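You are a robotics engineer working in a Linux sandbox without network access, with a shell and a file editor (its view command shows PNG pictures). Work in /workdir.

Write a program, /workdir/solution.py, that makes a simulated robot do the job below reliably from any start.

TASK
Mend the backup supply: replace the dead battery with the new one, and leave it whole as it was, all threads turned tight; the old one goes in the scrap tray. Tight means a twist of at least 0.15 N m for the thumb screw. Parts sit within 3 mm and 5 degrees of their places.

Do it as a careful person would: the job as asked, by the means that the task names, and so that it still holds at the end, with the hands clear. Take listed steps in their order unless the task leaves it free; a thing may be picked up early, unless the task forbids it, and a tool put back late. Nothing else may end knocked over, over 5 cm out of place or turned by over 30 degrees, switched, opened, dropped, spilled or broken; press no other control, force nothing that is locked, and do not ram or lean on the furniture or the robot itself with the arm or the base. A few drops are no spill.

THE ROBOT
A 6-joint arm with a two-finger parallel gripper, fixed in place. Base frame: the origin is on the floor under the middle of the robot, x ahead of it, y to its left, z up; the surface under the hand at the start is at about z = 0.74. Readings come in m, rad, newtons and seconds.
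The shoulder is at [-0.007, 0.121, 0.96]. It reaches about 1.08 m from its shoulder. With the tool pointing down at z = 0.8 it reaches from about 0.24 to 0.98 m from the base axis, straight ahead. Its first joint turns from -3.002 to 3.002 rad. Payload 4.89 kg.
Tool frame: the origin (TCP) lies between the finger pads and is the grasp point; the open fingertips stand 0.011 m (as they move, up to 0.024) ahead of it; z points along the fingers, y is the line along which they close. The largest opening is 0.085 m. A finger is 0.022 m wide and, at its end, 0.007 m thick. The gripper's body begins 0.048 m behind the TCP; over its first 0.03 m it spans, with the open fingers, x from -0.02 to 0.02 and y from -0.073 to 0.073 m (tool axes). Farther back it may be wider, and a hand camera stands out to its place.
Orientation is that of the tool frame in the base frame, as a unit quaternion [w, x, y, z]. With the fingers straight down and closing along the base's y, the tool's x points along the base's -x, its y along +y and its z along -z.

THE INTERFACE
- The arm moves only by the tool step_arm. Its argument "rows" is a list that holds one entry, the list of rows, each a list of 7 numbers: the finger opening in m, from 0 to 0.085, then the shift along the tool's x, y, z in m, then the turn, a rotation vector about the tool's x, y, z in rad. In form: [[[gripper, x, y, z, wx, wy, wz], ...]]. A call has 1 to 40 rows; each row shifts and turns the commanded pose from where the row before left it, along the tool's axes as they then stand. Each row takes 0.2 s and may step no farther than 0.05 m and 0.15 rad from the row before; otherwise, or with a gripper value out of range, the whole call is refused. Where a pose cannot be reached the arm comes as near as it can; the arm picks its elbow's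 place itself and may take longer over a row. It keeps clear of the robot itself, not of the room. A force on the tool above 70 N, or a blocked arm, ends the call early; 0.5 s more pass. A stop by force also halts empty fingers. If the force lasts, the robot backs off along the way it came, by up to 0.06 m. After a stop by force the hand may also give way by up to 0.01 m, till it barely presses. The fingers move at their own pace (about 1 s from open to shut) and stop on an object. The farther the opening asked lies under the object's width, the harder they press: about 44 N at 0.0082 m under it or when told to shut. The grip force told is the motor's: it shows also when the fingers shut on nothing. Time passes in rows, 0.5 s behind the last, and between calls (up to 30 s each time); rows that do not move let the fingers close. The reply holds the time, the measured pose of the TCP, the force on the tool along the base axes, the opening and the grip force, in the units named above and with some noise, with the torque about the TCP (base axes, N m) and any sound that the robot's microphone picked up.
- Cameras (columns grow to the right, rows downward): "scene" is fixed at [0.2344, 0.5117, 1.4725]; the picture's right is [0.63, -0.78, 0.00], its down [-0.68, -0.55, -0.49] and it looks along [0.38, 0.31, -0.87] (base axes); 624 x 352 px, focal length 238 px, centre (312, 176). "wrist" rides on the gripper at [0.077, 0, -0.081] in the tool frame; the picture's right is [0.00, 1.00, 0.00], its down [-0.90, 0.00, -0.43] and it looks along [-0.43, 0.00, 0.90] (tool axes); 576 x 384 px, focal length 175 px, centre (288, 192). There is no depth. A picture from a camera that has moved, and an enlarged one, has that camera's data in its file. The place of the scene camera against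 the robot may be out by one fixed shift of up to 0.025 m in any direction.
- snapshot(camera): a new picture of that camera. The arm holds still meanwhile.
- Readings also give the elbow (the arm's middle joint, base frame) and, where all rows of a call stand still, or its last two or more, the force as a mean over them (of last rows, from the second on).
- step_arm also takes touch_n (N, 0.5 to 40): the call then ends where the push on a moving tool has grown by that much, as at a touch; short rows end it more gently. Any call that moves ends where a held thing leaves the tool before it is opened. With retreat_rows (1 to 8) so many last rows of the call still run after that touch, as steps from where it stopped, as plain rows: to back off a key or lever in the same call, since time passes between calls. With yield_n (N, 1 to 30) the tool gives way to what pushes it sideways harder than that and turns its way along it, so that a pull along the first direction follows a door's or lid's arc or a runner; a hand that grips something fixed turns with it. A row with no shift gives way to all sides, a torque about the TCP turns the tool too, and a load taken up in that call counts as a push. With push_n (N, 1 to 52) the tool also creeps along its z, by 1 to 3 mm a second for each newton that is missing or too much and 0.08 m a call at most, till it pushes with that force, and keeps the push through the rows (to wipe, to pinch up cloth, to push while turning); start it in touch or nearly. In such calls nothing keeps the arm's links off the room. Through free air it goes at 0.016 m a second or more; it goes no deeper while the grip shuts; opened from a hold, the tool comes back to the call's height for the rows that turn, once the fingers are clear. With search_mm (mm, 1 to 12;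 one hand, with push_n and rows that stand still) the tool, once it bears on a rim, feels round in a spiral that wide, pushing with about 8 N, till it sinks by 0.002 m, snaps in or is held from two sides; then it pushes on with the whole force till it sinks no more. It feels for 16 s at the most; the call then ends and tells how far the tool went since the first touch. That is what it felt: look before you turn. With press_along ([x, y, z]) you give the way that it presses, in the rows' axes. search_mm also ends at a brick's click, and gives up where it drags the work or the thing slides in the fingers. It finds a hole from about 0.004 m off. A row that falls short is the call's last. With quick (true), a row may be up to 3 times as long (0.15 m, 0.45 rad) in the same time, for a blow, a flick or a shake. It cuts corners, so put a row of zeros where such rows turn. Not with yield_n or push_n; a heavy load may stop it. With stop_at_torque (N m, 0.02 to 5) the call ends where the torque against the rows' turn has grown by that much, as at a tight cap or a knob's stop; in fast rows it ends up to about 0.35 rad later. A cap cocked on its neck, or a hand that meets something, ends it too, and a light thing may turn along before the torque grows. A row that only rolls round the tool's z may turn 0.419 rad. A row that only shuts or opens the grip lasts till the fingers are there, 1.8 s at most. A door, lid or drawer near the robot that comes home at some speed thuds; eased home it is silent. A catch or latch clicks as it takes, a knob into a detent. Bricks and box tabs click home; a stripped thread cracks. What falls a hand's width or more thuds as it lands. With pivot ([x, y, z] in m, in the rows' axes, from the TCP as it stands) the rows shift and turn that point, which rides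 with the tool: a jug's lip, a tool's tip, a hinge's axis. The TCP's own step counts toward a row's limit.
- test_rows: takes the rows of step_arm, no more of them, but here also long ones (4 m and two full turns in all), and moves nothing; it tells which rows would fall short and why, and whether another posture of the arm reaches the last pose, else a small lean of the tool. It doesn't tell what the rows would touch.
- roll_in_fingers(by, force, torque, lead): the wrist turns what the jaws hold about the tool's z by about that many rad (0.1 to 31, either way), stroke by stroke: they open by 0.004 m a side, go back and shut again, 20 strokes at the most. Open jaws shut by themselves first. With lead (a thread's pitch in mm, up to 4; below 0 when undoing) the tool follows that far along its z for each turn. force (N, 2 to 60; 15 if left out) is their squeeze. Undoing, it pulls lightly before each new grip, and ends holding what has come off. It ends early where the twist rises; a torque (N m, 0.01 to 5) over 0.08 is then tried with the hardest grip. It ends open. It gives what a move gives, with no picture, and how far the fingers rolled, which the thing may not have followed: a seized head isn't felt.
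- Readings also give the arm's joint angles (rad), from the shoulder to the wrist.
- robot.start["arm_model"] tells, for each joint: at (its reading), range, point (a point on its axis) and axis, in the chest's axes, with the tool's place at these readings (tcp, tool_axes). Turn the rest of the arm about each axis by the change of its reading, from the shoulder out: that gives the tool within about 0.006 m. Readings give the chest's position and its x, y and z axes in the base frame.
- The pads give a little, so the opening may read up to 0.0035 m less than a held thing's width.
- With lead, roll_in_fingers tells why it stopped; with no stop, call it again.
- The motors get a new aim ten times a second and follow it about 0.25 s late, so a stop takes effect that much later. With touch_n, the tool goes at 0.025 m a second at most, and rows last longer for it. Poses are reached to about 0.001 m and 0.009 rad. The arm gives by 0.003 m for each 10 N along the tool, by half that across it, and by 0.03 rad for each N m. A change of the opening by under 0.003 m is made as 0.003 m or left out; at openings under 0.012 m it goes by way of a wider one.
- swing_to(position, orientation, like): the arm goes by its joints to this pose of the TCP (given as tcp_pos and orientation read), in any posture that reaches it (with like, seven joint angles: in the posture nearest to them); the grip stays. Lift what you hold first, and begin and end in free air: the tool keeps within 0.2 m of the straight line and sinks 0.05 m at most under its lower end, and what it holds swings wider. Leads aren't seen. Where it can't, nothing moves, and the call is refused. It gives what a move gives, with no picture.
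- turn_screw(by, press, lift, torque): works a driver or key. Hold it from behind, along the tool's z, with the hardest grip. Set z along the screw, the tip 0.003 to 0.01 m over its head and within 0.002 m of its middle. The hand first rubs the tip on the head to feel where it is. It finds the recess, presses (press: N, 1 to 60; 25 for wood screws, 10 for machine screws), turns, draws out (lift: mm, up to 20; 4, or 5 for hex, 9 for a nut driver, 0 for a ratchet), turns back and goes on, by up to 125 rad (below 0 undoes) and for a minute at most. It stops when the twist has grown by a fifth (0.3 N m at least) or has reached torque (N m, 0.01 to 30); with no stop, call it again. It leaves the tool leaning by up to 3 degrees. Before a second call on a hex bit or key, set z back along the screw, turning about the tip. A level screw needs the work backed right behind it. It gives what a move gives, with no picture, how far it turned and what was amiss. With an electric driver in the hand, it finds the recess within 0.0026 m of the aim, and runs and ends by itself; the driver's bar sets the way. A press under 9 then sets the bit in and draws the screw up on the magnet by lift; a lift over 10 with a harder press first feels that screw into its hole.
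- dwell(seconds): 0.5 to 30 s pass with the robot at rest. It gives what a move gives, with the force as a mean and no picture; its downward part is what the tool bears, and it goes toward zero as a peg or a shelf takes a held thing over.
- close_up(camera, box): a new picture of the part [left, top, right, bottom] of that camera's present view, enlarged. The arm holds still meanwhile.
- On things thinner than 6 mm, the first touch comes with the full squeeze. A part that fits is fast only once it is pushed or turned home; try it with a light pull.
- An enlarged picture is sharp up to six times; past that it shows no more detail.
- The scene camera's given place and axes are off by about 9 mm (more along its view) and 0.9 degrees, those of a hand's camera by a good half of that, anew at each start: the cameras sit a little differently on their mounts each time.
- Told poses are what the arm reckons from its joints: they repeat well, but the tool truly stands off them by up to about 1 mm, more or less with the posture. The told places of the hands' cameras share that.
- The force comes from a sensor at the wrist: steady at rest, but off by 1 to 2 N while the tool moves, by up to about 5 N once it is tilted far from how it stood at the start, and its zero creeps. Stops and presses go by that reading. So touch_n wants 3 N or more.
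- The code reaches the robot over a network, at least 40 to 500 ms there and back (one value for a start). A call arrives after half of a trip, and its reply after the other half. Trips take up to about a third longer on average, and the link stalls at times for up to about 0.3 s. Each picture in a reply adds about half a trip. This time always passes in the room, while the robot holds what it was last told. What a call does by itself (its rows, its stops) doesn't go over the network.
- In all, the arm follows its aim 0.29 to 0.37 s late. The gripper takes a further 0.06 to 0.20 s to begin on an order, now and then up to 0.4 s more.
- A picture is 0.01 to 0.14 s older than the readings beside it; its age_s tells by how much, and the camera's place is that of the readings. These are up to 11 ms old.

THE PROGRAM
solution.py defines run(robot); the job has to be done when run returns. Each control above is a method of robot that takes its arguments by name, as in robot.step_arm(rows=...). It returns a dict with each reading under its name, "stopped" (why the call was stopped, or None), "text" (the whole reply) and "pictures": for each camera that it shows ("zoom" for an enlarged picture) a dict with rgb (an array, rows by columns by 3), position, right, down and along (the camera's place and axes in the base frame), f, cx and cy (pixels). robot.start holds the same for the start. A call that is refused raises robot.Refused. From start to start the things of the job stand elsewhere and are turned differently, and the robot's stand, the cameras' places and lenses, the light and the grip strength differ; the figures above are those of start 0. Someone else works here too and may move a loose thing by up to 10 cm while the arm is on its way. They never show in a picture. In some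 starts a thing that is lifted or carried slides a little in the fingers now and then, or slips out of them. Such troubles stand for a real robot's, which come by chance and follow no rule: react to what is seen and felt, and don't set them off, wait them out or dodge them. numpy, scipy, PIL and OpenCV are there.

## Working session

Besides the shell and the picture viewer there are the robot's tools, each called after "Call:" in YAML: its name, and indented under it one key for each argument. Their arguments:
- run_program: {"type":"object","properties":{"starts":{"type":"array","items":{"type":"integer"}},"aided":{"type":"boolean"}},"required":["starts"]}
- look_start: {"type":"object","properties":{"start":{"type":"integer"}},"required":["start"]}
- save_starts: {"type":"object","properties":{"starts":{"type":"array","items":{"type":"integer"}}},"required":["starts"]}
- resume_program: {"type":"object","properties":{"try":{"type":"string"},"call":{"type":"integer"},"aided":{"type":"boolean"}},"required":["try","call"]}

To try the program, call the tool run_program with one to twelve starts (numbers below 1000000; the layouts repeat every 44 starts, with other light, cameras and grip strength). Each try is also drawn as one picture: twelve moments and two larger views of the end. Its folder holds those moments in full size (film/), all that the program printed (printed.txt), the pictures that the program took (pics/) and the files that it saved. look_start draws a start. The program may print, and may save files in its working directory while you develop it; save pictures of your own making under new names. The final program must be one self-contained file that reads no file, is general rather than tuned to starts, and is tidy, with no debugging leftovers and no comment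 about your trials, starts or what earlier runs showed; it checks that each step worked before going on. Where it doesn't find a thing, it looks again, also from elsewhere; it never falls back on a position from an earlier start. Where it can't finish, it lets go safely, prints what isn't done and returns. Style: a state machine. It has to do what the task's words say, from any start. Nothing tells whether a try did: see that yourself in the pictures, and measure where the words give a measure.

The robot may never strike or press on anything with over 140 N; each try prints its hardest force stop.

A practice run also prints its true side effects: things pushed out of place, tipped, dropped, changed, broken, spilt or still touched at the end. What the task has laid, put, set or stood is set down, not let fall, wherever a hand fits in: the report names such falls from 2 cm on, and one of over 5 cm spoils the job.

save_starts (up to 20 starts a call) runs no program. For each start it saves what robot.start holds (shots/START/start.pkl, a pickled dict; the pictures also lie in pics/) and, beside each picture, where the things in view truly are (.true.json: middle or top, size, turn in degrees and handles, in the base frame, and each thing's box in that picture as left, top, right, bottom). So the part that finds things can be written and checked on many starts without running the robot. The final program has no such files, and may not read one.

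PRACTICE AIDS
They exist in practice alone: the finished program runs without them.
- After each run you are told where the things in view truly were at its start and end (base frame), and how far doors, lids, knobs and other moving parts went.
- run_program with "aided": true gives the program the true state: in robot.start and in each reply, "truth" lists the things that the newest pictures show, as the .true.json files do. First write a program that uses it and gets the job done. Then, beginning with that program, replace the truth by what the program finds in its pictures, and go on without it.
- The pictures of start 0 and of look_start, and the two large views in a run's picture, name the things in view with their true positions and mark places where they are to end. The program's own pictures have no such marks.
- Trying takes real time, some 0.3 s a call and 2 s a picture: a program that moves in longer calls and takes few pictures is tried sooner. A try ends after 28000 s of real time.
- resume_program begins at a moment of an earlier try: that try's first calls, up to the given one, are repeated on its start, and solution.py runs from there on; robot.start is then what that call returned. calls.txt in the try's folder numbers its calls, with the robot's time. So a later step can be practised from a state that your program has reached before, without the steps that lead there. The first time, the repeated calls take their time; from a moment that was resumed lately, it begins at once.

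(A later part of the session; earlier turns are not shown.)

```bash
cd /workdir && cat src/a_geometry.py src/b_shapes.py
```

```text
"""Change the battery of the backup supply.

The job is a state machine (class Job). Parts are found by fitting their edges and
colours to pictures of the wrist camera, which is first calibrated on the closed unit.
Lengths are in mm, angles in rad, and a pose is a 4 x 4 matrix. The bench frame lies on
the job board where the middle of the unit is first found: x along the unit away from the
screw, y towards the leaflet, z up.
"""
import enum
import functools
import itertools
import re
from collections import namedtuple

import cv2
import numpy as np
from scipy.spatial.transform import Rotation

DEG = np.pi / 180
X, Y, Z = np.eye(3)


# ---------------------------------------------------------------- geometry

def frame(rotation=None, position=(0, 0, 0)):
    pose = np.eye(4)
    if rotation is not None:
        pose[:3, :3] = rotation
    pose[:3, 3] = position
    return pose


def shift(x=0.0, y=0.0, z=0.0):
    return frame(None, (x, y, z))


def turn(vector):
    return frame(Rotation.from_rotvec(vector).as_matrix())


def turn_about(point, vector):
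    return shift(*point) @ turn(vector) @ shift(*-np.asarray(point))


def inverse(pose):
    return frame(pose[:3, :3].T, -pose[:3, :3].T @ pose[:3, 3])


def moved(pose, points):
    return np.asarray(points, float) @ pose[:3, :3].T + pose[:3, 3]


def length(vectors):
    return np.linalg.norm(vectors, axis=-1)


def unit(vectors):
    return vectors / (length(vectors)[..., None] + 1e-9)


def turn_between(first, second):
    """The rotation vector, in the outer frame, that turns one pose into the other."""
    return Rotation.from_matrix(second[:3, :3] @ first[:3, :3].T).as_rotvec()


def apart(first, second):
    """Distance and angle between two poses."""
    return length(first[:3, 3] - second[:3, 3]), length(turn_between(first, second))


def heading(pose):
    return np.arctan2(pose[1, 0], pose[0, 0])


def slant(vectors):
    """Angle of unit vectors from straight up."""
    return np.arccos(np.clip(vectors[..., 2], -1, 1))


def pointing_down(yaw, position=(0, 0, 0)):
    return frame(turn(Z * yaw)[:3, :3] * [1, -1, -1], position)


def aligning(source, target):
    """The shortest turn that takes one unit vector to another."""
    axis = np.cross(source, target)
    if length(axis) < 1e-6:
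        axis = np.cross(source, Y if abs(source[1]) < 0.9 else X)
    return unit(axis) * np.arccos(np.clip(source @ target, -1, 1))


def ramp(values, low, high):
    return np.clip((values - low) / (high - low), 0, 1)


def directions(count):
    """Unit vectors spread evenly over the sphere."""
    heights = 1 - (2 * np.arange(count) + 1) / count
    angles = np.arange(count) * np.pi * (3 - 5 ** 0.5)
    radii = np.sqrt(1 - heights ** 2)
    return np.c_[radii * np.cos(angles), radii * np.sin(angles), heights]


def disc(centre, radius, step):
    """The points of a square grid that lie in a disc."""
    line = np.arange(-int(radius / step), int(radius / step) + 1) * step
    points = np.stack(np.meshgrid(line, line), -1).reshape(-1, 2)
    return points[length(points) <= radius] + np.asarray(centre)[:2]


def nudged(poses, values, axes=np.eye(3)):
    """Poses shifted, and turned about their own origins, by six values along the axes."""
    values = np.asarray(values, float)
    result = np.array(np.broadcast_to(poses, (*values.shape[:-1], 4, 4)))
    turns = Rotation.from_rotvec(values[..., 3:] @ axes.T).as_matrix()
    result[..., :3, :3] = turns @ result[..., :3, :3]
    result[..., :3, 3] += values[..., :3] @ axes.T
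    return result


# ---------------------------------------------------------------- shapes

COLOURS = ("orange", "red", "green", "blue", "light", "grey", "dark")
VIEWPOINTS = directions(200)
TEMPLATE_EDGES, TEMPLATE_SPOTS = 60, 20


class Solid:
    """A convex upright prism; the outline runs anticlockwise."""

    def __init__(self, outline, bottom, top, colour=None, rounding=0.0):
        outline = np.array(outline, float)
        self.colour, self.rounding = colour, rounding
        sides = np.roll(outline, -1, 0) - outline
        self.sides = unit(np.c_[sides[:, 1], -sides[:, 0], np.zeros(len(sides))])
        self.normals = np.vstack([self.sides, -Z, Z])
        self.offsets = np.r_[(self.sides[:, :2] * outline).sum(1), -bottom, top]
        self.corners = np.array([[*xy, z] for z in (bottom, top) for xy in outline])

    def edges(self):
        """Each edge as: ends, the two faces' normals, rounding, whether it is a crease."""
        count = len(self.sides)
        sharp = self.rounding < 0.8
        low, high = self.corners[:count], self.corners[count:]
        for i, side in enumerate(self.sides):
            j = (i + 1) % count
            yield low[i], low[j], side, -Z, self.rounding, sharp
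            yield high[i], high[j], side, Z, self.rounding, sharp
            yield low[j], high[j], side, self.sides[j], self.rounding, sharp and count == 4

    def faces(self):
        """Top, bottom and four sides, each as four corners and its normal."""
        count = len(self.sides)
        for i in range(0, count, count // 4):
            j = (i + 1) % count
            yield self.corners[[i, j, j + count, i + count]], self.sides[i]
        yield self.corners[:count:count // 4], -Z
        yield self.corners[count::count // 4], Z


def box(x, y, z, colour=None, rounding=0.0):
    """A box; x and y are ranges, or whole widths about zero."""
    (x0, x1), (y0, y1) = ((-v / 2, v / 2) if np.isscalar(v) else sorted(v) for v in (x, y))
    return Solid([(x0, y0), (x1, y0), (x1, y1), (x0, y1)], *z, colour, rounding)


def cylinder(centre, radius, z, colour=None):
    angles = np.arange(20) * 18 * DEG
    return Solid(np.c_[np.cos(angles), np.sin(angles)] * radius + centre, *z, colour)


class Print:
    """A rectangle printed on a face; the coordinate that is no range names the face."""

    def __init__(self, x, y, z, outward, colour=None):
        spans = [(v,) if np.isscalar(v) else v for v in (x, y, z)]
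        self.corners = np.array(list(itertools.product(*spans)), float)[[0, 1, 3, 2]]
        self.outward, self.colour = outward, colour

    def edges(self):
        for start, end in zip(self.corners, np.roll(self.corners, -1, 0)):
            yield start, end, self.outward, self.outward, 0.0, True

    def faces(self):
        yield self.corners, self.outward

    def covers(self, point):
        return np.all((point > self.corners.min(0) - 1) & (point < self.corners.max(0) + 1))


class Bodies:
    """Solids at their poses, for tests of distance and sight."""

    def __init__(self, placed):
        normals = [solid.normals @ pose[:3, :3].T for solid, pose in placed]
        self.normals = np.vstack(normals)
        self.offsets = np.concatenate([solid.offsets + turned @ pose[:3, 3]
                                       for (solid, pose), turned in zip(placed, normals)])
        sizes = [len(turned) for turned in normals]
        self.skins = np.repeat([0.15 + 0.45 * solid.rounding for solid, _ in placed], sizes)
        self.starts = np.cumsum([0, *sizes[:-1]])
        self.corners = [moved(pose, solid.corners) for solid, pose in placed]
        self._reliefs = {}

    def distances(self, points):
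        """How far each point lies outside each solid; below zero inside."""
        return np.maximum.reduceat(points @ self.normals.T - self.offsets, self.starts, -1)

    def first_hits(self, eye, points):
        """The share of the way from the eye to each point at which a solid is met."""
        rates = ((points - eye) @ self.normals.T).astype(np.float32)
        rates[np.abs(rates) < 1e-6] = 1e-6
        crossings = (self.offsets - self.skins - self.normals @ eye).astype(np.float32) / rates
        enters = np.maximum.reduceat(np.where(rates < 0, crossings, 0), self.starts, 1)
        leaves = np.minimum.reduceat(np.where(rates > 0, crossings, np.inf), self.starts, 1)
        return np.where((enters > 0) & (enters < leaves), enters, 1e6).min(1)

    def heights(self, places, margin=0):
        """The highest surface within a margin of each x, y."""
        if margin not in self._reliefs:
            relief = np.full((1200, 1200), TABLE_Z, np.float32)
            for corners in sorted(self.corners, key=lambda c: c[:, 2].max()):
                hull = cv2.convexHull(np.round(corners[:, :2] + 600).astype(np.int32))
                cv2.fillConvexPoly(relief, hull, float(corners[:, 2].max()))
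            self._reliefs[margin] = cv2.dilate(relief, np.ones((2 * margin + 1,) * 2, np.uint8))
        cells = np.clip(places[..., :2] + 600.5, 0, 1199).astype(np.int32)
        return self._reliefs[margin][cells[..., 1], cells[..., 0]]

    def headroom(self, poses, points, margin):
        """For each pose, how far the points that ride on it stay above all within a margin."""
        poses = poses.astype(np.float32)
        points = points.astype(np.float32) @ poses[:, :3, :3].mT + poses[:, None, :3, 3]
        return (points[..., 2] - self.heights(points, margin)).min(1)


class Shape:
    """A rigid thing made of solids and prints, sampled along its edges and on its faces.

    Faint solids take up room and hide things, but their edges are not looked for.
    """

    def __init__(self, solids, prints=(), spacing=3.0, faint=()):
        self.solids = [*solids, *faint]
        self.bodies = Bodies(self.at(np.eye(4)))
        self.corners = np.vstack(self.bodies.corners)
        self.radius, self.spacing = length(self.corners).max(), spacing
        self._sample_edges([*self.solids, *prints], spacing, faint)
        self._sample_faces(prints)

    def at(self, pose):
        return [(solid, pose) for solid in self.solids]

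    def clears(self, other, pose):
        """Whether the edges stay out of another shape, at a pose in that one's frame."""
        return other.bodies.distances(moved(pose, self.wire)).min() > 1

    def _buried(self, points, owner):
        others = [solid is not owner for solid in self.solids]
        return (self.bodies.distances(points)[..., others] < 0).any(-1)

    def _sample_edges(self, pieces, spacing, faint):
        rows, wire = [], [self.corners]
        for piece in pieces:
            for start, end, first, second, rounding, crease in piece.edges():
                count = max(1, round(length(end - start) / spacing))
                points = start + np.outer((np.arange(count) + 0.5) / count, end - start)
                if isinstance(piece, Solid):
                    wire.append(points)
                    one, other, both = (self._buried(points + 0.2 * step, piece) for step
                                        in (first - second, second - first, first + second))
                    points = points[~(one & other) & (both | ~(one | other))]
                rows += [(point - rounding * (first + second), unit(end - start),
                          first, second, rounding, crease)
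                         for point in points if piece not in faint]
        (self.points, self.tangents, self.first, self.second, self.rounding,
         self.crease) = map(np.array, zip(*rows))
        self.wire = np.vstack(wire)

    def _sample_faces(self, prints):
        spots, normals, colours = [], [], []
        for piece in (p for p in (*self.solids, *prints) if p.colour):
            printed = isinstance(piece, Print)
            for corners, normal in piece.faces():
                middle = corners.mean(0)
                for point in middle + (corners - middle) * (0.7 if printed else 0.6):
                    if printed or not (self._buried(point + 0.2 * normal, piece)
                                       or any(p.covers(point) for p in prints)):
                        spots.append(point)
                        normals.append(normal)
                        colours.append(COLOURS.index(piece.colour))
        self.spots, self.spot_normals = np.reshape(spots, (-1, 3)), np.reshape(normals, (-1, 3))
        self.spot_colours = np.array(colours, int)

    def outline_from(self, eye, facing=0.0):
        """Places and directions of the edge samples that show from an eye in the own frame.

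        A crease needs a face that is turned to the eye by more than the cosine facing.
        """
        rays = unit(eye - self.points)
        first, second = (rays * self.first).sum(1), (rays * self.second).sum(1)
        index = np.flatnonzero(np.where(self.crease, np.maximum(first, second) > facing,
                                        first * second < 0))
        outward = unit(np.cross(self.tangents[index], rays[index]))
        outward *= np.sign((outward * (self.first + self.second)[index]).sum(1))[:, None]
        points = self.points[index] + self.rounding[index, None] * outward
        shown = self.bodies.first_hits(eye, points) >= 1
        return points[shown], self.tangents[index[shown]]

    def spots_from(self, eye):
        """Places and colours of the face samples that show from an eye in the own frame."""
        facing = (unit(eye - self.spots) * self.spot_normals).sum(1) > 0.25
        shown = facing & (self.bodies.first_hits(eye, self.spots) >= 1)
        return self.spots[shown], self.spot_colours[shown]

    def templates(self):
        """Equally many edge and face samples for each of the viewpoints."""
        def thinned(arrays, count):
            index = (np.arange(count) * 0.618034 % 1 * len(arrays[0])).astype(int)
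            return [array[index] for array in arrays]

        rows = [thinned(self.outline_from(eye), TEMPLATE_EDGES)
                + thinned(self.spots_from(eye), TEMPLATE_SPOTS)
                for eye in VIEWPOINTS * (150 + 1.5 * self.radius)]
        return [np.array(column, np.float32) for column in zip(*rows)]


# ---------------------------------------------------------------- the things of the job

TABLE_Z = -12.0
BOARD_ABOVE_FLOOR = 752.0
WIDE_OPEN = 85

# Where the pads can take a part: closing direction, point between them, width.
Pinch = namedtuple("Pinch", "axis point width")


class Grip(namedtuple("Grip", "pinch pose opening cost")):
    """One way to hold a part: the tool's pose in its frame, and the opening to come with."""

    @property
    def is_square(self):
        """Whether the pads lie flat on the part."""
        return abs(self.pose[:3, 1] @ self.pinch.axis) > np.cos(1.5 * DEG)


class Part:
    """A loose thing. The first pinch is the one it is fitted by, the first rest is upright.

    home is its pose in the frame of the unit, rests are the own directions that point up when
    it lies still, and folds tells how often it repeats in a turn about its own z. A hollow
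    part has a shell, which is what the fingers meet.
    """

    def __init__(self, name, shape, home, pinches, rests, folds=1, shell=None):
        self.name, self.shape, self.shell, self.home = name, shape, shell or shape, home
        self.pinches, self.rests, self.folds = pinches, unit(np.array(rests, float)), folds

    def twins(self, pose, most=360):
        """Poses in which the part looks the same."""
        count = min(self.folds, most)
        return [pose @ turn(Z * 2 * np.pi * i / count) for i in range(count)]

    def foot(self, pose):
        """The height of the part's lowest point."""
        return moved(pose, self.shape.corners)[:, 2].min()

    def sunk(self, pose):
        """How deep a pose would have the part in the board or the table."""
        corners = moved(pose, self.shape.corners)
        inward = (corners + pose[:3, 3]) / 2
        return max((WORKTOP.heights(inward) - corners[:, 2]).max(), 0)

    def resting(self, up, yaw):
        """The pose at rest on the bench frame's origin with one of its directions up."""
        turned = turn(Z * yaw) @ turn(aligning(up, Z))
        return shift(z=-self.foot(turned)) @ turned

    def off(self, pose, target):
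        """Distance and angle from the nearest twin of a target."""
        return min((apart(pose, twin) for twin in self.twins(target)), key=lambda d: d[1])

    def levelled(self, pose):
        """The pose made exactly level if it is nearly one of rest, and not sunk."""
        up = self.rests[(self.rests @ pose[2, :3]).argmax()]
        tilt = aligning(pose[:3, :3] @ up, Z)
        if length(tilt) < 3 * DEG:
            pose = turn_about(pose[:3, 3], tilt) @ pose
        return shift(z=min(self.sunk(pose), 4)) @ pose

    def fits_by(self, grip):
        """Whether a grip is good for pushing the part home."""
        return (grip.pinch is self.pinches[0] and grip.is_square
                and slant(-grip.pose[:3, 2]) < 31 * DEG)

    def grips(self):
        """All the grips in which nothing but the pads touches the part."""
        grips = []
        for (rank, pinch), side, pitch, aside, depth in itertools.product(
                enumerate(self.pinches), (-1, 1), range(0, 360, 10), (0, -6, 6), (6, 2, 12)):
            y, z = side * pinch.axis, X if pinch.axis[2] else -Z
            pose = (frame(np.c_[np.cross(y, z), y, z], pinch.point) @ turn(Y * pitch * DEG)
                    @ shift(aside, 0, depth - fingertip(pinch.width)))
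            fingers = hand(round(pinch.width) + 4)
            if fingers.clears(self.shell, pose) and self.shell.clears(fingers, inverse(pose)):
                cost = (0.2 * rank + 0.03 * side + 0.05 * (pitch > 0)
                        + abs(aside) / 25 + abs(depth - 6) / 20)
                grips += [Grip(pinch, pose, min(round(pinch.width) + 18, WIDE_OPEN), cost),
                          Grip(pinch, pose, round(pinch.width) + 8, cost + 0.5)]
        return grips


def battery(name, label):
    shape = Shape(
        [box(97.2, 43.2, (-26, 26), "grey", 0.5),
         *(box((-38.6, -37.4), (9.6 * s, 14.4 * s), (26, 32.5)) for s in (1, -1))],
        [Print((-21, 13), (-11, 11), 26.1, Z, label),
         Print((-42.5, -33.5), (7, 17), 26.1, Z, "blue"),
         Print((-42.5, -33.5), (-17, -7), 26.1, Z, "red"),
         Print((-40.5, 40.5), -21.7, (5.7, 24.5), -Y)])
    pinches = [Pinch(Y, (-3, 0, 14.5), 43), Pinch(Y, (0, 0, 0), 43), Pinch(Z, (0, 0, 0), 52)]
    for s in (1, -1):
        pinches += [Pinch(Y, (24 * s, 0, 21), 43), Pinch(Z, (0, 18 * s, 0), 52)]
    return Part(name, shape, shift(28, 0, 31), pinches, [Z, -Z, X, -X, Y, -Y])


DEAD, NEW = battery("dead battery", "red"), battery("new battery", "green")
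LINK = Part(
    "terminal link",
    Shape([box(46.2, 38.2, (-7.75, 7.75), "orange", 1.4),
           box((-16, -8), 24, (-15.75, -7.75), "orange")],
          [Print((11, 16.8), (11.9, 14.3), 7.85, Z, "dark"),
           Print((11, 16.8), (-11.2, -10), 7.85, Z),
           Print((13.3, 14.5), (-13.5, -7.7), 7.85, Z)], 2),
    shift(-24, 0, 64.75),
    [Pinch(Y, (0, 0, 1), 38), Pinch(X, (0, 0, 0), 46), Pinch(Z, (8, 0, 0), 15.5)],
    [(-0.258, 0, 1), -Z, X, -X, Y, -Y])
CLAMP = Part(
    "battery clamp",
    Shape([box(64.2, 16.2, (-0.5, 3.7), "light"), box(36.2, 16.2, (3.6, 14.4), "light", 1.8),
           *(box((28 * s, 32.1 * s), 16.2, (-21, -0.4)) for s in (1, -1))], spacing=2),
    shift(52, 0, 58) @ turn(Z * -90 * DEG),
    [Pinch(Y, (0, 0, 8.5), 16), Pinch(X, (0, 0, -4), 64)],
    [Z, -Z, X, -X, Y, -Y], folds=2)
HANDLE = box((-23, 47), 15.3, (22, 39.3), rounding=2)
COVER = Part(
    "cover",
    Shape([box(180.4, 96.4, (-25, 25), "light"), HANDLE], spacing=4),
    shift(0, 0, 57),
    [Pinch(Y, (0, 0, 33.5), 16), Pinch(X, (12, 0, 34), 70),
     *(Pinch(X, (88.7 * s, 0, -17), 3) for s in (1, -1))],
    [Z, Y, -Y, (0, 0.35, -1), (0, -0.35, -1)],
    shell=Shape([box(180.4, 96.4, (22, 25)), HANDLE,
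                 *(box(180.4, (45.2 * s, 48.2 * s), (-25, 25)) for s in (1, -1)),
                 *(box((87.2 * s, 90.2 * s), 96.4, (-25, 25)) for s in (1, -1))], spacing=8))
SCREW = Part(
    "thumb screw",
    Shape([cylinder((0, 0), 12.2, (-5.2, 6), "dark"), cylinder((0, 0), 5.2, (-8, -5)),
           cylinder((0, 0), 2, (-18.8, -7.8))], spacing=2),
    shift(-70, 0, 94.5) @ turn(Z * 90 * DEG),
    [Pinch(Y, (0, 0, 0.5), 24), Pinch(Y, (0, 0, -2.5), 24), Pinch(Z, (0, 0, -6.4), 25),
     Pinch(Z, (8.5, 0, 0.4), 11)],
    [(1, 0, 0.72), -Z, X], folds=120)
TRAY = Part(
    "scrap tray",
    Shape([box(150, 110, (-15, -11), "red", 1.5)],
          [Print((-75.4, 75.4), (-55.4, 55.4), 13.9, Z)], 5,
          [*(box(150, (52 * s, 55 * s), (-13, 15), "red", 1.5) for s in (1, -1)),
           *(box((72 * s, 75 * s), 108, (-13, 15), "red", 1.5) for s in (1, -1))]),
    shift(-245, 80, 15), [], [Z], folds=2)
BASE = Part(
    "backup supply",
    Shape([box(180, 96, (0, 32), "dark"), box((-43, -29.5), 29, (35, 57))],
          [Print((-83.7, -27), (-40.3, 40.3), 36.1, Z, "green"),
           Print((-22.7, 79.6), (-23.6, 23.6), 36.1, Z)], 5,
          [box(173, 89, (31, 36)), cylinder((-70, 0), 5.5, (35, 78)),
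           *(box((41.5, 62.5), (25.5 * s, 34 * s), (35, 44), "grey") for s in (1, -1)),
           box((-80, -55), (-36, -25), (35, 50)), box((-81, -50), (14, 37), (35, 60)),
           box((-72, -57), (11, 38), (35, 66))]),
    np.eye(4), [], [Z])

UNIT_HALF = np.array([90, 48])
TRAY_FLOOR, TRAY_INSIDE = -11, np.array([72, 52])
TIGHT_SCREW = shift(z=-4.5) @ SCREW.home
BOARD = box(680, (-150, 170), (TABLE_Z, 0), "grey")
CLOSED_UNIT = [box(180, 96, (0, 32), "dark"), box(180.4, 96.4, (32, 82), "light"),
               cylinder((-70, 0), 12.1, (84.5, 96), "dark")]
STATION = Shape([BOARD, *CLOSED_UNIT[:2], box((-320, -170), (25, 135), (0, 30), "red")],
                [Print((-77, -63), (-7, 7), 96, Z, "dark")], spacing=12)
GAUGE = Shape([BOARD, *CLOSED_UNIT], spacing=6)
LEAFLET = [box(480, (182 + 0.45 * z, 420), (z + TABLE_Z, z + 50)) for z in range(0, 300, 60)]
TABLE, WALL = box(1400, 1400, (-60, TABLE_Z)), box((-700, -515), 1400, (TABLE_Z, 400))
FIXTURES = [(solid, np.eye(4)) for solid in (TABLE, BOARD, WALL, *LEAFLET)]
WORKTOP = Bodies(FIXTURES[:2])


def fingertip(gap):
    """How far the fingertips stand ahead of the tool's origin."""
    return np.sqrt(57.15 ** 2 - (gap / 2 - 5.5) ** 2) - 32.75


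@functools.cache
def hand(gap, with_camera=True):
    """The gripper in the tool frame, at an opening in whole mm."""
    tip, inner = fingertip(gap), gap / 2
    solids = [box(40, 130 + 0.2 * gap, (-80, -46)), box((-58, 38), 90, (-160, -64))]
    for s in (1, -1):
        solids += [box(22, (s * inner, s * (inner + 7.5)), (tip - 38, tip)),
                   box(16, (s * (inner + 7), s * (inner + 15)), (tip - 38, tip - 11)),
                   box(38, (s * inner, s * (inner + 31)), (tip - 62, tip - 36)),
                   box(38, (s * (0.75 * inner + 1), s * (0.7 * inner + 44)), (-50, tip - 56))]
    if with_camera:
        solids.append(box((38, 104), 40, (-115, -66)))
    return Shape(solids, spacing=8)
```

```bash
cd /workdir && cat src/c_vision.py src/d_arm.py
```

```text
# ---------------------------------------------------------------- vision

BINS = 8
GRAZING = 0.2

# How far a pose may be off: along x, y and z, and about them.
FREE = np.array([20, 20, 20, 20 * DEG, 20 * DEG, 20 * DEG])
FLAT = np.array([20, 20, 0.2, 0.05 * DEG, 0.05 * DEG, 20 * DEG])
RESTING = np.array([10, 10, 3, 1 * DEG, 1 * DEG, 10 * DEG])
LEANING = np.array([10, 10, 5, 6 * DEG, 6 * DEG, 10 * DEG])
PINCHED = np.array([8, 0.7, 5, 1 * DEG, 3 * DEG, 0.6 * DEG])

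# samples counts the points on edges that the quality rests on.
Match = namedtuple("Match", "quality pose samples")


class View:
    """One picture with its camera."""

    def __init__(self, picture):
        self.rgb = cv2.GaussianBlur(np.asarray(picture["rgb"], np.float32), (0, 0), 1.0)
        self.size = np.array(self.rgb.shape[1::-1])
        self.focal, self.centre = picture["f"], (picture["cx"] - 0.5, picture["cy"] - 0.5)
        axes = np.c_[picture["right"], picture["down"], picture["along"]]
        self.told = frame(Rotation.from_matrix(axes).as_matrix(),
                          np.asarray(picture["position"]) * 1000)
        self.slopes = [cv2.Sobel(self.rgb, cv2.CV_32F, *way, scale=1 / 8)
                       for way in ((1, 0), (0, 1))]
        self.grain = 0.5 + 1.5 * np.median(length(self.slopes[0][::3, ::3]))
        self.matrix = self.eye = self.screens = None
        self._maps = {}

    def projection(self, bench, lens):
        """The 3 x 4 matrix from the bench frame to pixels; lens corrects the told camera."""
        camera = inverse(bench) @ self.told @ shift(*lens[:3]) @ turn(lens[3:6])
        focal = self.focal * (1 + lens[6])
        inner = [[focal, 0, self.centre[0]], [0, focal, self.centre[1]], [0, 0, 1]]
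        return inner @ inverse(camera)[:3]

    def place(self, bench, lens):
        self.matrix = self.projection(bench, lens)
        self.eye = -np.linalg.solve(self.matrix[:, :3], self.matrix[:, 3])

    def millimetre(self, point):
        """How many pixels a millimetre measures at a point."""
        return self.focal / max(self.matrix[2] @ [*point, 1], 50)

    def shows(self, points, matrix=None):
        """Which points lie in the picture with nothing known before them."""
        matrix = self.matrix if matrix is None else matrix
        pixels = projected(matrix, points)
        inside = np.all((pixels > 2) & (pixels < self.size - 3), -1)
        ahead = points @ matrix[2, :3] + matrix[2, 3] > 10
        short = 1 - 2.5 / length(points - self.eye)
        return inside & ahead & (self.screens.first_hits(self.eye, points) > short)

    def depths(self):
        """The depth of the known things at every fourth pixel."""
        columns, rows = np.meshgrid(*(np.arange(1.5, n + 2, 4) for n in self.size))
        pixels = np.stack([columns, rows, np.ones_like(rows)], -1).reshape(-1, 3)
        rays = pixels @ np.linalg.inv(self.matrix[:, :3]).T
        return self.screens.first_hits(self.eye, self.eye + rays).reshape(rows.shape)

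    def colours(self):
        """For each of COLOURS, how well each pixel agrees with it."""
        hue, saturation, value = cv2.split(cv2.cvtColor(self.rgb / 255, cv2.COLOR_RGB2HSV))
        saturation = saturation * value / (value + 0.03)
        vivid, tinted = ramp(saturation, 0.25, 0.45), ramp(saturation, 0.12, 0.25)
        plain = ramp(saturation, 0.5, 0.35)
        relative = value / np.clip(np.median(value), 0.25, 0.42)

        def near(middle, width):
            return ramp(np.abs((hue - middle + 180) % 360 - 180), width + 7, width)

        return np.array([vivid * near(24, 11), vivid * near(358, 11),
                         tinted * near(135, 30), vivid * near(225, 20),
                         plain * ramp(relative, 0.7, 1.1), plain * ramp(relative, 2.2, 1.6),
                         ramp(relative, 1.2, 0.6)], np.float32)

    def maps(self, slack):
        """Edge strength by direction, spread over slack pixels, and then the colours."""
        slack = int(np.clip(round(slack), 1, 16))
        if slack not in self._maps:
            across, down = self.slopes
            cosine, sine = (across ** 2 - down ** 2).sum(-1), 2 * (across * down).sum(-1)
            power = np.hypot(cosine, sine) + 1e-6
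            strength = np.maximum(np.sqrt(power) - 1.5 * self.grain, 0)
            strength /= strength + 4
            kernel = cv2.getStructuringElement(cv2.MORPH_ELLIPSE, (2 * slack - 1,) * 2)
            layers = []
            for angle in np.arange(BINS) * 2 * np.pi / BINS:
                agreement = -(cosine * np.cos(angle) + sine * np.sin(angle)) / power
                layer = (strength * ramp(agreement, 0.6, 0.9)).astype(np.float32)
                layers.append(cv2.GaussianBlur(cv2.dilate(layer, kernel), (0, 0), 0.6 * slack))
            self._maps[slack] = np.concatenate([layers, self.colours]).astype(np.float16)
        return self._maps[slack]

    def edges_near(self, pixels, normals, reach):
        """Offset and strength of the likeliest edge along each normal."""
        steps = np.arange(-int(reach) - 2, int(reach) + 3)
        lines = pixels[:, None] + steps[:, None] * normals[:, None]
        tangents = normals[:, None, ::-1] * [-1, 1]
        across, down = (sum(cv2.remap(slope, (lines + k * tangents).astype(np.float32), None,
                                      cv2.INTER_LINEAR) for k in (-2, 0, 2)) / 3
                        for slope in self.slopes)
        nx, ny = normals.T[:, :, None, None]
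        slopes = length(nx * across + ny * down)
        askew = length(ny * across - nx * down)[:, 1:-1]
        before, here, after = slopes[:, :-2], slopes[:, 1:-1], slopes[:, 2:]
        bend = np.minimum(before - 2 * here + after, -1e-6)
        offsets = steps[1:-1] + np.clip(0.5 * (before - after) / bend, -0.5, 0.5)
        excess = np.maximum(here - self.grain, 0)
        peaks = (here >= before) & (here > after) & (askew < 0.5 * here)
        strengths = np.where(peaks, excess / (excess + 3), 0)
        best = (strengths * np.exp(-(offsets / reach) ** 2)).argmax(1)
        rows = np.arange(len(best))
        return offsets[rows, best], strengths[rows, best]


def projected(matrix, points):
    scaled = points @ matrix[:, :3].T + matrix[:, 3]
    return scaled[..., :2] / np.maximum(scaled[..., 2:], 1)


def outline(shape, pose, view, matrix, facing=0.0):
    """The shape's edge samples that show: own places and directions, pixels, normals.

    Of samples that crowd together in the picture only one counts.
    """
    points, tangents = shape.outline_from(moved(inverse(pose), view.eye), facing)
    pixels = projected(matrix @ pose, points)
    cells = pixels // (0.7 * shape.spacing * view.millimetre(pose[:3, 3])) @ [1, 10000]
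    shown = np.flatnonzero(view.shows(moved(pose, points), matrix))
    shown = shown[np.unique(cells[shown], return_index=True)[1]]
    points, tangents, pixels = points[shown], tangents[shown], pixels[shown]
    along = unit(projected(matrix @ pose, points + 0.1 * tangents) - pixels)
    return points, tangents, pixels, along[:, ::-1] * [-1, 1]


def adjust(shape, views, model, spreads, reaches):
    """The values at which the shape's edges lie best on those in the pictures.

    model(values) gives the shape's pose and each view's projection; spreads tell how far
    each value is expected to be from zero, reaches how many mm each round looks for edges.
    """
    values = np.zeros(len(spreads))
    for reach in reaches:
        pose, matrices = model(values * spreads)
        varied = [model((values + step) * spreads) for step in np.eye(len(values)) * 1e-4]
        blocks = []
        for i, (view, matrix) in enumerate(zip(views, matrices)):
            points, _, pixels, normals = outline(shape, pose, view, matrix)
            if len(points):
                span = np.clip(reach * view.millimetre(pose[:3, 3]), 2.5, 45)
                rates = [((projected(m[i] @ p, points) - pixels) * normals).sum(1) * 1e4
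                         for p, m in varied]
                blocks.append(np.c_[(*view.edges_near(pixels, normals, span),
                                     np.full(len(points), span / 3), *rates)])
        if not blocks:
            break
        table = np.vstack(blocks)
        (offsets, strengths, scales), rates = table[:, :3].T, table[:, 3:]
        change = np.zeros(len(values))
        for softness in (9, 3, 1, 1, 1):
            weights = 0.3 * strengths / (softness * scales ** 2 + (offsets - rates @ change) ** 2)
            change = np.linalg.solve(rates.T @ (rates * weights[:, None]) + np.eye(len(values)),
                                     rates.T @ (weights * offsets) - values)
        values = values + change
    return values * spreads


def fitted(shape, pose, views, spreads=FREE, axes=np.eye(3), reach=3.0):
    """The match of a shape near a pose."""
    matrices = [view.matrix for view in views]
    values = adjust(shape, views, lambda v: (nudged(pose, v, axes), matrices), spreads,
                    np.geomspace(reach, 0.7, 5))
    pose = nudged(pose, values, axes)
    qualities = [quality(shape, pose, view) for view in views]
    samples = sum(len(outline(shape, pose, view, view.matrix, GRAZING)[0]) for view in views)
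    return Match((np.mean(qualities) + min(qualities)) / 2, pose, samples)


def quality(shape, pose, view):
    """From 0 to 1: how much of the shape's edges and colours a picture shows at a pose."""
    points, tangents, pixels, normals = outline(shape, pose, view, view.matrix, GRAZING)
    spots, colours = shape.spots_from(moved(inverse(pose), view.eye))
    shown = view.shows(moved(pose, spots))
    if not len(points) or not shown.any():
        return 0.0
    slack = max(1.2, 0.45 * view.millimetre(pose[:3, 3]))
    offsets, strengths = view.edges_near(pixels, normals, 2 * slack)
    hits = ramp(strengths, 0, 0.45) * ramp(np.abs(offsets), 1.6 * slack, 0.6 * slack)
    ways = np.abs(tangents).argmax(1)
    edges = np.average(hits, weights=np.bincount(ways)[ways] ** -0.4)
    columns, rows = np.round(projected(view.matrix @ pose, spots[shown])).astype(int).T
    colours = colours[shown]
    colour = np.average(view.colours[colours, rows, columns],
                        weights=np.bincount(colours)[colours] ** -0.5)
    enough = ramp(len(points) * shape.spacing / shape.radius, 0.4, 2.8)
    return float(edges * (0.3 + 0.7 * colour) * enough)


def rough_scores(shape, poses, view, slack, share=1.0):
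    """A quick score for each of many poses that forgives slack mm; share thins the samples."""
    edge_count, spot_count = int(TEMPLATE_EDGES * share), int(TEMPLATE_SPOTS * share)
    points, tangents, spots, colours = shape.templates
    samples = np.concatenate([points[:, :edge_count], spots[:, :spot_count]], 1)
    weights = np.repeat([0.6 / edge_count, 0.4 / spot_count], [edge_count, spot_count])
    maps = view.maps(slack * view.millimetre(np.median(poses[:, :3, 3], 0)))
    scores = []
    for batch in np.array_split(poses.astype(np.float32), len(poses) // 2000 + 1):
        eyes = np.einsum("nij,ni->nj", batch[:, :3, :3], view.eye - batch[:, :3, 3])
        aspect = (eyes @ VIEWPOINTS.T).argmax(1)
        matrices = (view.matrix.astype(np.float32) @ batch).transpose(0, 2, 1)
        scaled = samples[aspect] @ matrices[:, :3] + matrices[:, None, 3]
        depths = np.maximum(scaled[..., 2], 1)
        u, v = scaled[..., 0] / depths, scaled[..., 1] / depths
        steps = tangents[aspect, :edge_count] @ matrices[:, :3]
        angles = np.arctan2(steps[..., 1] - v[:, :edge_count] * steps[..., 2],
                            steps[..., 0] - u[:, :edge_count] * steps[..., 2])
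        layers = np.c_[np.round(angles * (BINS / np.pi)).astype(np.int32) % BINS,
                       colours[aspect, :spot_count].astype(np.int32)]
        columns = np.clip(u + 0.5, 0, view.size[0] - 1).astype(np.int32)
        rows = np.clip(v + 0.5, 0, view.size[1] - 1).astype(np.int32)
        shown = ((np.abs(columns - u) < 1) & (np.abs(rows - v) < 1)
                 & (depths * 0.97 < view.depths[rows // 4, columns // 4]))
        scores.append(np.where(shown, maps[layers, rows, columns], np.float32(0.25)) @ weights)
    return np.concatenate(scores)


def leaders(shape, poses, scores, count, distance):
    """Indices of the best poses that differ by more than a distance at the shape's rim."""
    order = np.argsort(-scores)[:60 * count]
    marks = np.c_[poses[order, :3, 3], poses[order, :3, :3].reshape(-1, 9) * shape.radius / 2]
    chosen = []
    while len(order) and len(chosen) < count:
        chosen.append(order[0])
        distinct = length(marks - marks[0]) > distance
        order, marks = order[distinct], marks[distinct]
    return np.array(chosen, int)


def best_matches(shape, batches, views, step, spreads=FREE, axes=np.eye(3), count=10):
    """Sift batches of poses that lie step mm apart, and fit the best of them."""
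    def score(poses, slack):
        return sum(rough_scores(shape, poses, view, slack) for view in views)

    kept = []
    for poses in batches:
        first = rough_scores(shape, poses, views[-1], 0.7 * step, 0.3)
        kept.append(poses[np.argsort(-first)[:40 + len(poses) // 40]])
    poses = np.concatenate(kept)
    poses = poses[leaders(shape, poses, score(poses, 0.7 * step), 16 * count, 1.5 * step)]
    random = np.random.default_rng(0)
    for size, keep in ((0.7, 12), (0.6, 8), (0.5, 4), (0.35, 2), (0.25, 1)):
        widths = np.minimum(np.repeat([1, 1.5 / shape.radius], 3) * size * step, spreads)
        changes = random.normal(size=(len(poses), 50, 6)) * widths
        changes[:, 0] = 0
        tried = nudged(np.repeat(poses, 50, 0), changes.reshape(-1, 6), axes)
        scores = score(tried, (0.5 if size > 0.4 else 0.25) * step).reshape(-1, 50)
        poses = tried[np.arange(len(poses)) * 50 + scores.argmax(1)]
        poses = poses[leaders(shape, poses, scores.max(1), keep * count, step)]
    matches = [fitted(shape, pose, views, spreads, axes, max(2, step / 2)) for pose in poses]
    return sorted(matches, key=lambda match: -match.quality)


def match_near(shape, pose, views, spreads, axes=np.eye(3)):
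    """The best match close to a pose, or a little way off where that is clearly better."""
    def beats(match, other, margin):
        return (match.quality > other.quality + margin
                and match.quality * match.samples > other.quality * other.samples)

    random = np.random.default_rng(0)
    best = close = fitted(shape, pose, views, spreads, axes)
    for size in (7, 4, 3, 2):
        widths = np.minimum(spreads, np.repeat([size, size * DEG], 3))
        starts = nudged(pose if size > 3 else best.pose, random.normal(0, widths, (2000, 6)), axes)
        scores = sum(rough_scores(shape, starts, view, size / 4) for view in views)
        for start in starts[leaders(shape, starts, scores, 6, size / 1.5)]:
            match = fitted(shape, start, views, spreads, axes, size / 2 + 0.5)
            best = match if beats(match, best, 0) else best
    return best if beats(best, close, 0.03) else close


def lying_poses(part, up, places, step, ground):
    """Batches of poses of a part let down on the ground with one of its directions up."""
    wire = part.shape.wire[::len(part.shape.wire) // 60 + 1]
    span = 2 * np.pi / (part.folds if abs(up[2]) > 0.999 else 1)
    count = int(np.ceil(span * part.shape.radius / (1.3 * step)))
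    for angle in np.arange(count) * span / count:
        turned = turn(Z * angle) @ turn(aligning(up, Z))
        points = moved(turned, wire).astype(np.float32)
        points[:, 2] += part.foot(turned) - points[:, 2].min()
        poses = np.repeat([turned], len(places), 0)
        poses[:, :2, 3] = places
        under = ground.heights(places[:, None].astype(np.float32) + 0.85 * points[:, :2])
        poses[:, 2, 3] = (under - points[:, 2]).max(1)
        yield poses


def find_station(view, places, angles):
    """The best match of the board with unit and tray, over places and headings."""
    level = nudged(np.eye(4), np.c_[places, np.zeros((len(places), 4))])
    batches = (level @ turn(Z * angle) for angle in angles)
    spreads = np.array([30, 30, 10, 0.7 * DEG, 0.7 * DEG, 10 * DEG])
    return best_matches(STATION, batches, [view], 20, spreads)[0]


# ---------------------------------------------------------------- the arm

CLEARANCE = 15
FREE_HEIGHT = 100
PLAY = np.repeat([1.0, 0.6 * DEG], 3)


class Setback(Exception):
    """A step did not work; the state that it belongs to can be tried again."""


class Stuck(Setback):
    """A part does not come along with the fingers."""


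class Reach:
    """Which tool poses the arm can take in the posture that it starts in."""

    def __init__(self, start, bench):
        model = start["arm_model"]
        points = 1000 * (np.array([*model["point"], model["tcp"]]) + start["chest position"])
        shoulder, elbow, wrist, tcp = points[[0, 3, 4, 7]]
        across, inward, down = np.array(model["axis"])[[1, 5, 6]]
        self.shoulder = moved(inverse(bench), shoulder)
        self.aside = (tcp - shoulder) @ across
        self.behind, self.hand = (wrist - tcp) @ inward, (tcp - wrist) @ down
        self.span = length(np.cross([elbow - shoulder, wrist - elbow], across)).sum()
        self.roll_limit = model["range"][6][1]

    def posture(self, tools):
        """The wrist's two joints as seen from the shoulder, and the last joint's angle."""
        x, z = tools[..., :3, 0], tools[..., :3, 2]
        outer = tools[..., :3, 3] - self.hand * z - self.shoulder
        pan = (np.arctan2(outer[..., 1], outer[..., 0])
               - np.arcsin(np.clip(self.aside / length(outer[..., :2]), -1, 1)))
        across = np.stack([-np.sin(pan), np.cos(pan), 0 * pan], -1)
        inward = unit(np.cross(across, z))
        roll = np.arctan2((np.cross(inward, x) * z).sum(-1), (inward * x).sum(-1))
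        return outer + self.behind * inward - self.aside * across, outer, roll

    def spare(self, tools, rise):
        """How many mm the arm is from being stretched, with the tools raised by so much."""
        return self.span - 8 - length(self.posture(tools)[0] + Z * rise)

    def allows(self, tools, rise):
        inner, outer, roll = self.posture(tools)
        lowest = np.minimum(inner[..., 2], outer[..., 2]) + self.shoulder[2]
        return ((self.spare(tools, rise) > 0) & (np.abs(roll) < self.roll_limit - 0.15)
                & (lowest > 125))

    def leaned(self, tools, pivot, rise, most):
        """Tool poses leant about a pivot by as few degrees as bring them into reach."""
        axis = unit(np.cross(pivot - self.shoulder, Z))
        step = turn_about(pivot, axis * 2 * DEG)
        for _ in range(most // 2):
            far = self.spare(tools, rise) <= 0
            if not far.any():
                break
            tools = np.where(far[..., None, None], step @ tools, tools)
        return tools


class Arm:
    """The robot's moves in the bench frame, and what it holds."""

    def __init__(self, robot):
        self.robot, self.reading = robot, robot.start
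        self.opening = WIDE_OPEN
        self.load = self.in_hand = None
        self.bench = shift(z=BOARD_ABOVE_FLOOR)
        self.reach, self.aim = Reach(robot.start, self.bench), self.pose

    def set_bench(self, bench):
        self.aim = inverse(bench) @ self.bench @ self.aim
        self.bench, self.reach = bench, Reach(self.robot.start, bench)

    @property
    def pose(self):
        rotation = Rotation.from_quat(np.roll(self.reading["orientation"], -1)).as_matrix()
        return inverse(self.bench) @ frame(rotation, np.array(self.reading["tcp_pos"]) * 1000)

    @property
    def gap(self):
        return float(np.clip(self.reading["finger_gap"] * 1000, 0, WIDE_OPEN))

    def ask(self, control, **arguments):
        try:
            return getattr(self.robot, control)(**arguments)
        except self.robot.Refused as refusal:
            raise Setback(f"{control} was refused: {refusal}") from refusal

    def act(self, control, **arguments):
        """Make a move; tells why it was stopped, if it was.

        Rows count from the commanded pose, which is never told. aim follows it, and is
        drawn to the measured pose: gently within the arm's play, else at once.
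        """
        self.reading = self.ask(control, **arguments)
        error = np.r_[(self.pose - self.aim)[:3, 3], turn_between(self.aim, self.pose)]
        self.aim = nudged(self.aim, error - 0.7 * error * (np.abs(error) < PLAY))
        return self.reading["stopped"] or ""

    def follow(self, path, step=40.0, touch=None):
        """Go straight from pose to pose in rows of step mm; tells what stopped it."""
        aims = [self.aim]
        for pose in path:
            here = aims[-1]
            change = np.r_[(pose - here)[:3, 3], turn_between(here, pose)]
            count = int(max(length(change[:3]) / step, length(change[3:]) / 0.145)) + 1
            aims += [nudged(here, change * (i + 1) / count) for i in range(count)]
        aims.append(aims[-1])
        steps = [inverse(before) @ after for before, after in itertools.pairwise(aims)]
        rows = [np.r_[self.opening / 1000, s[:3, 3] / 1000, turn_between(np.eye(4), s)].tolist()
                for s in steps]
        guard = {"touch_n": touch} if touch else {}
        for first in range(0, len(rows), 40):
            self.aim = aims[min(first + 40, len(rows))]
            stopped = self.act("step_arm", rows=[rows[first:first + 40]], **guard)
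            if stopped:
                return stopped
        return ""

    def rise(self, height, step=40.0, touch=None):
        """Go straight up, or down by a height below zero."""
        return self.follow([shift(z=height) @ self.aim], step, touch)

    def settle(self, target):
        """Take out what is left of the way to a pose in free air."""
        for _ in range(3):
            distance, angle = apart(self.pose, target)
            if distance < 1 and angle < 0.6 * DEG:
                break
            stopped = self.follow([target], 5, touch=8)
            if stopped:
                return stopped
        return ""

    def set_opening(self, opening):
        self.opening = opening
        self.act("step_arm", rows=[[[opening / 1000, 0, 0, 0, 0, 0, 0]] * 3])

    def feel_for_hole(self, width):
        """Press down lightly and move in a spiral until the load sinks."""
        self.act("step_arm", rows=[[[self.opening / 1000, 0, 0, 0, 0, 0, 0]] * 3],
                 push_n=8, search_mm=width, press_along=(-self.pose[2, :3]).tolist())

    def route(self, target, ground):
        """Poses that lead to a target clear of the ground; a load is kept as low as it can be."""
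        start = self.aim
        tilt = aligning(start[:3, 2], target[:3, 2])
        roll = heading(inverse(turn(tilt) @ start) @ target)
        wrist_roll = self.reach.posture(target)[2] - self.reach.posture(start)[2]
        roll += 2 * np.pi * round((wrist_roll - roll) / (2 * np.pi))
        legs = int(max(apart(start, target)[0] / (24 if self.load else 39),
                       np.hypot(roll, length(tilt)) / 0.14)) + 1
        shares = np.linspace(0, 1, 4 * legs + 1)
        path = np.array([turn(tilt * share) @ start @ turn(Z * roll * share) for share in shares])
        path[:, :3, 3] = np.linspace(start[:3, 3], target[:3, 3], len(path)) * [1, 1, 0]
        points = [hand(round(gap)).wire for gap in (self.gap, self.gap if self.load
                                                    else self.opening)]
        if self.load:
            points.append(moved(self.in_hand, self.load.shape.wire))
        needs = CLEARANCE - ground.headroom(path, np.vstack(points), 8)
        if self.load:
            ways = length(path[:, None, :2, 3] - path[:, :2, 3])
            path[:, 2, 3] = (needs - np.maximum(ways - 15, 0)).max(1)
        else:
            path[:, 2, 3] = np.maximum(np.linspace(start[2, 3], target[2, 3], len(path)),
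                                       max(needs.max(), FREE_HEIGHT))
        return [path[0], *path[::4], path[-1], target]

    def travel(self, target, ground, slack=3):
        """Go to within slack mm of a pose, over everything that stands on the way."""
        distance, angle = apart(self.pose, target)
        stopped = ""
        if distance > 8 or angle > 8 * DEG:
            stopped = self.follow(self.route(target, ground), 25 if self.load else 40)
        if not stopped and apart(self.pose, target)[0] < 15:
            stopped = self.settle(target)
        if stopped or apart(self.pose, target)[0] > slack:
            raise Setback(f"the hand did not get where it should: {stopped or 'out of reach'}")
```

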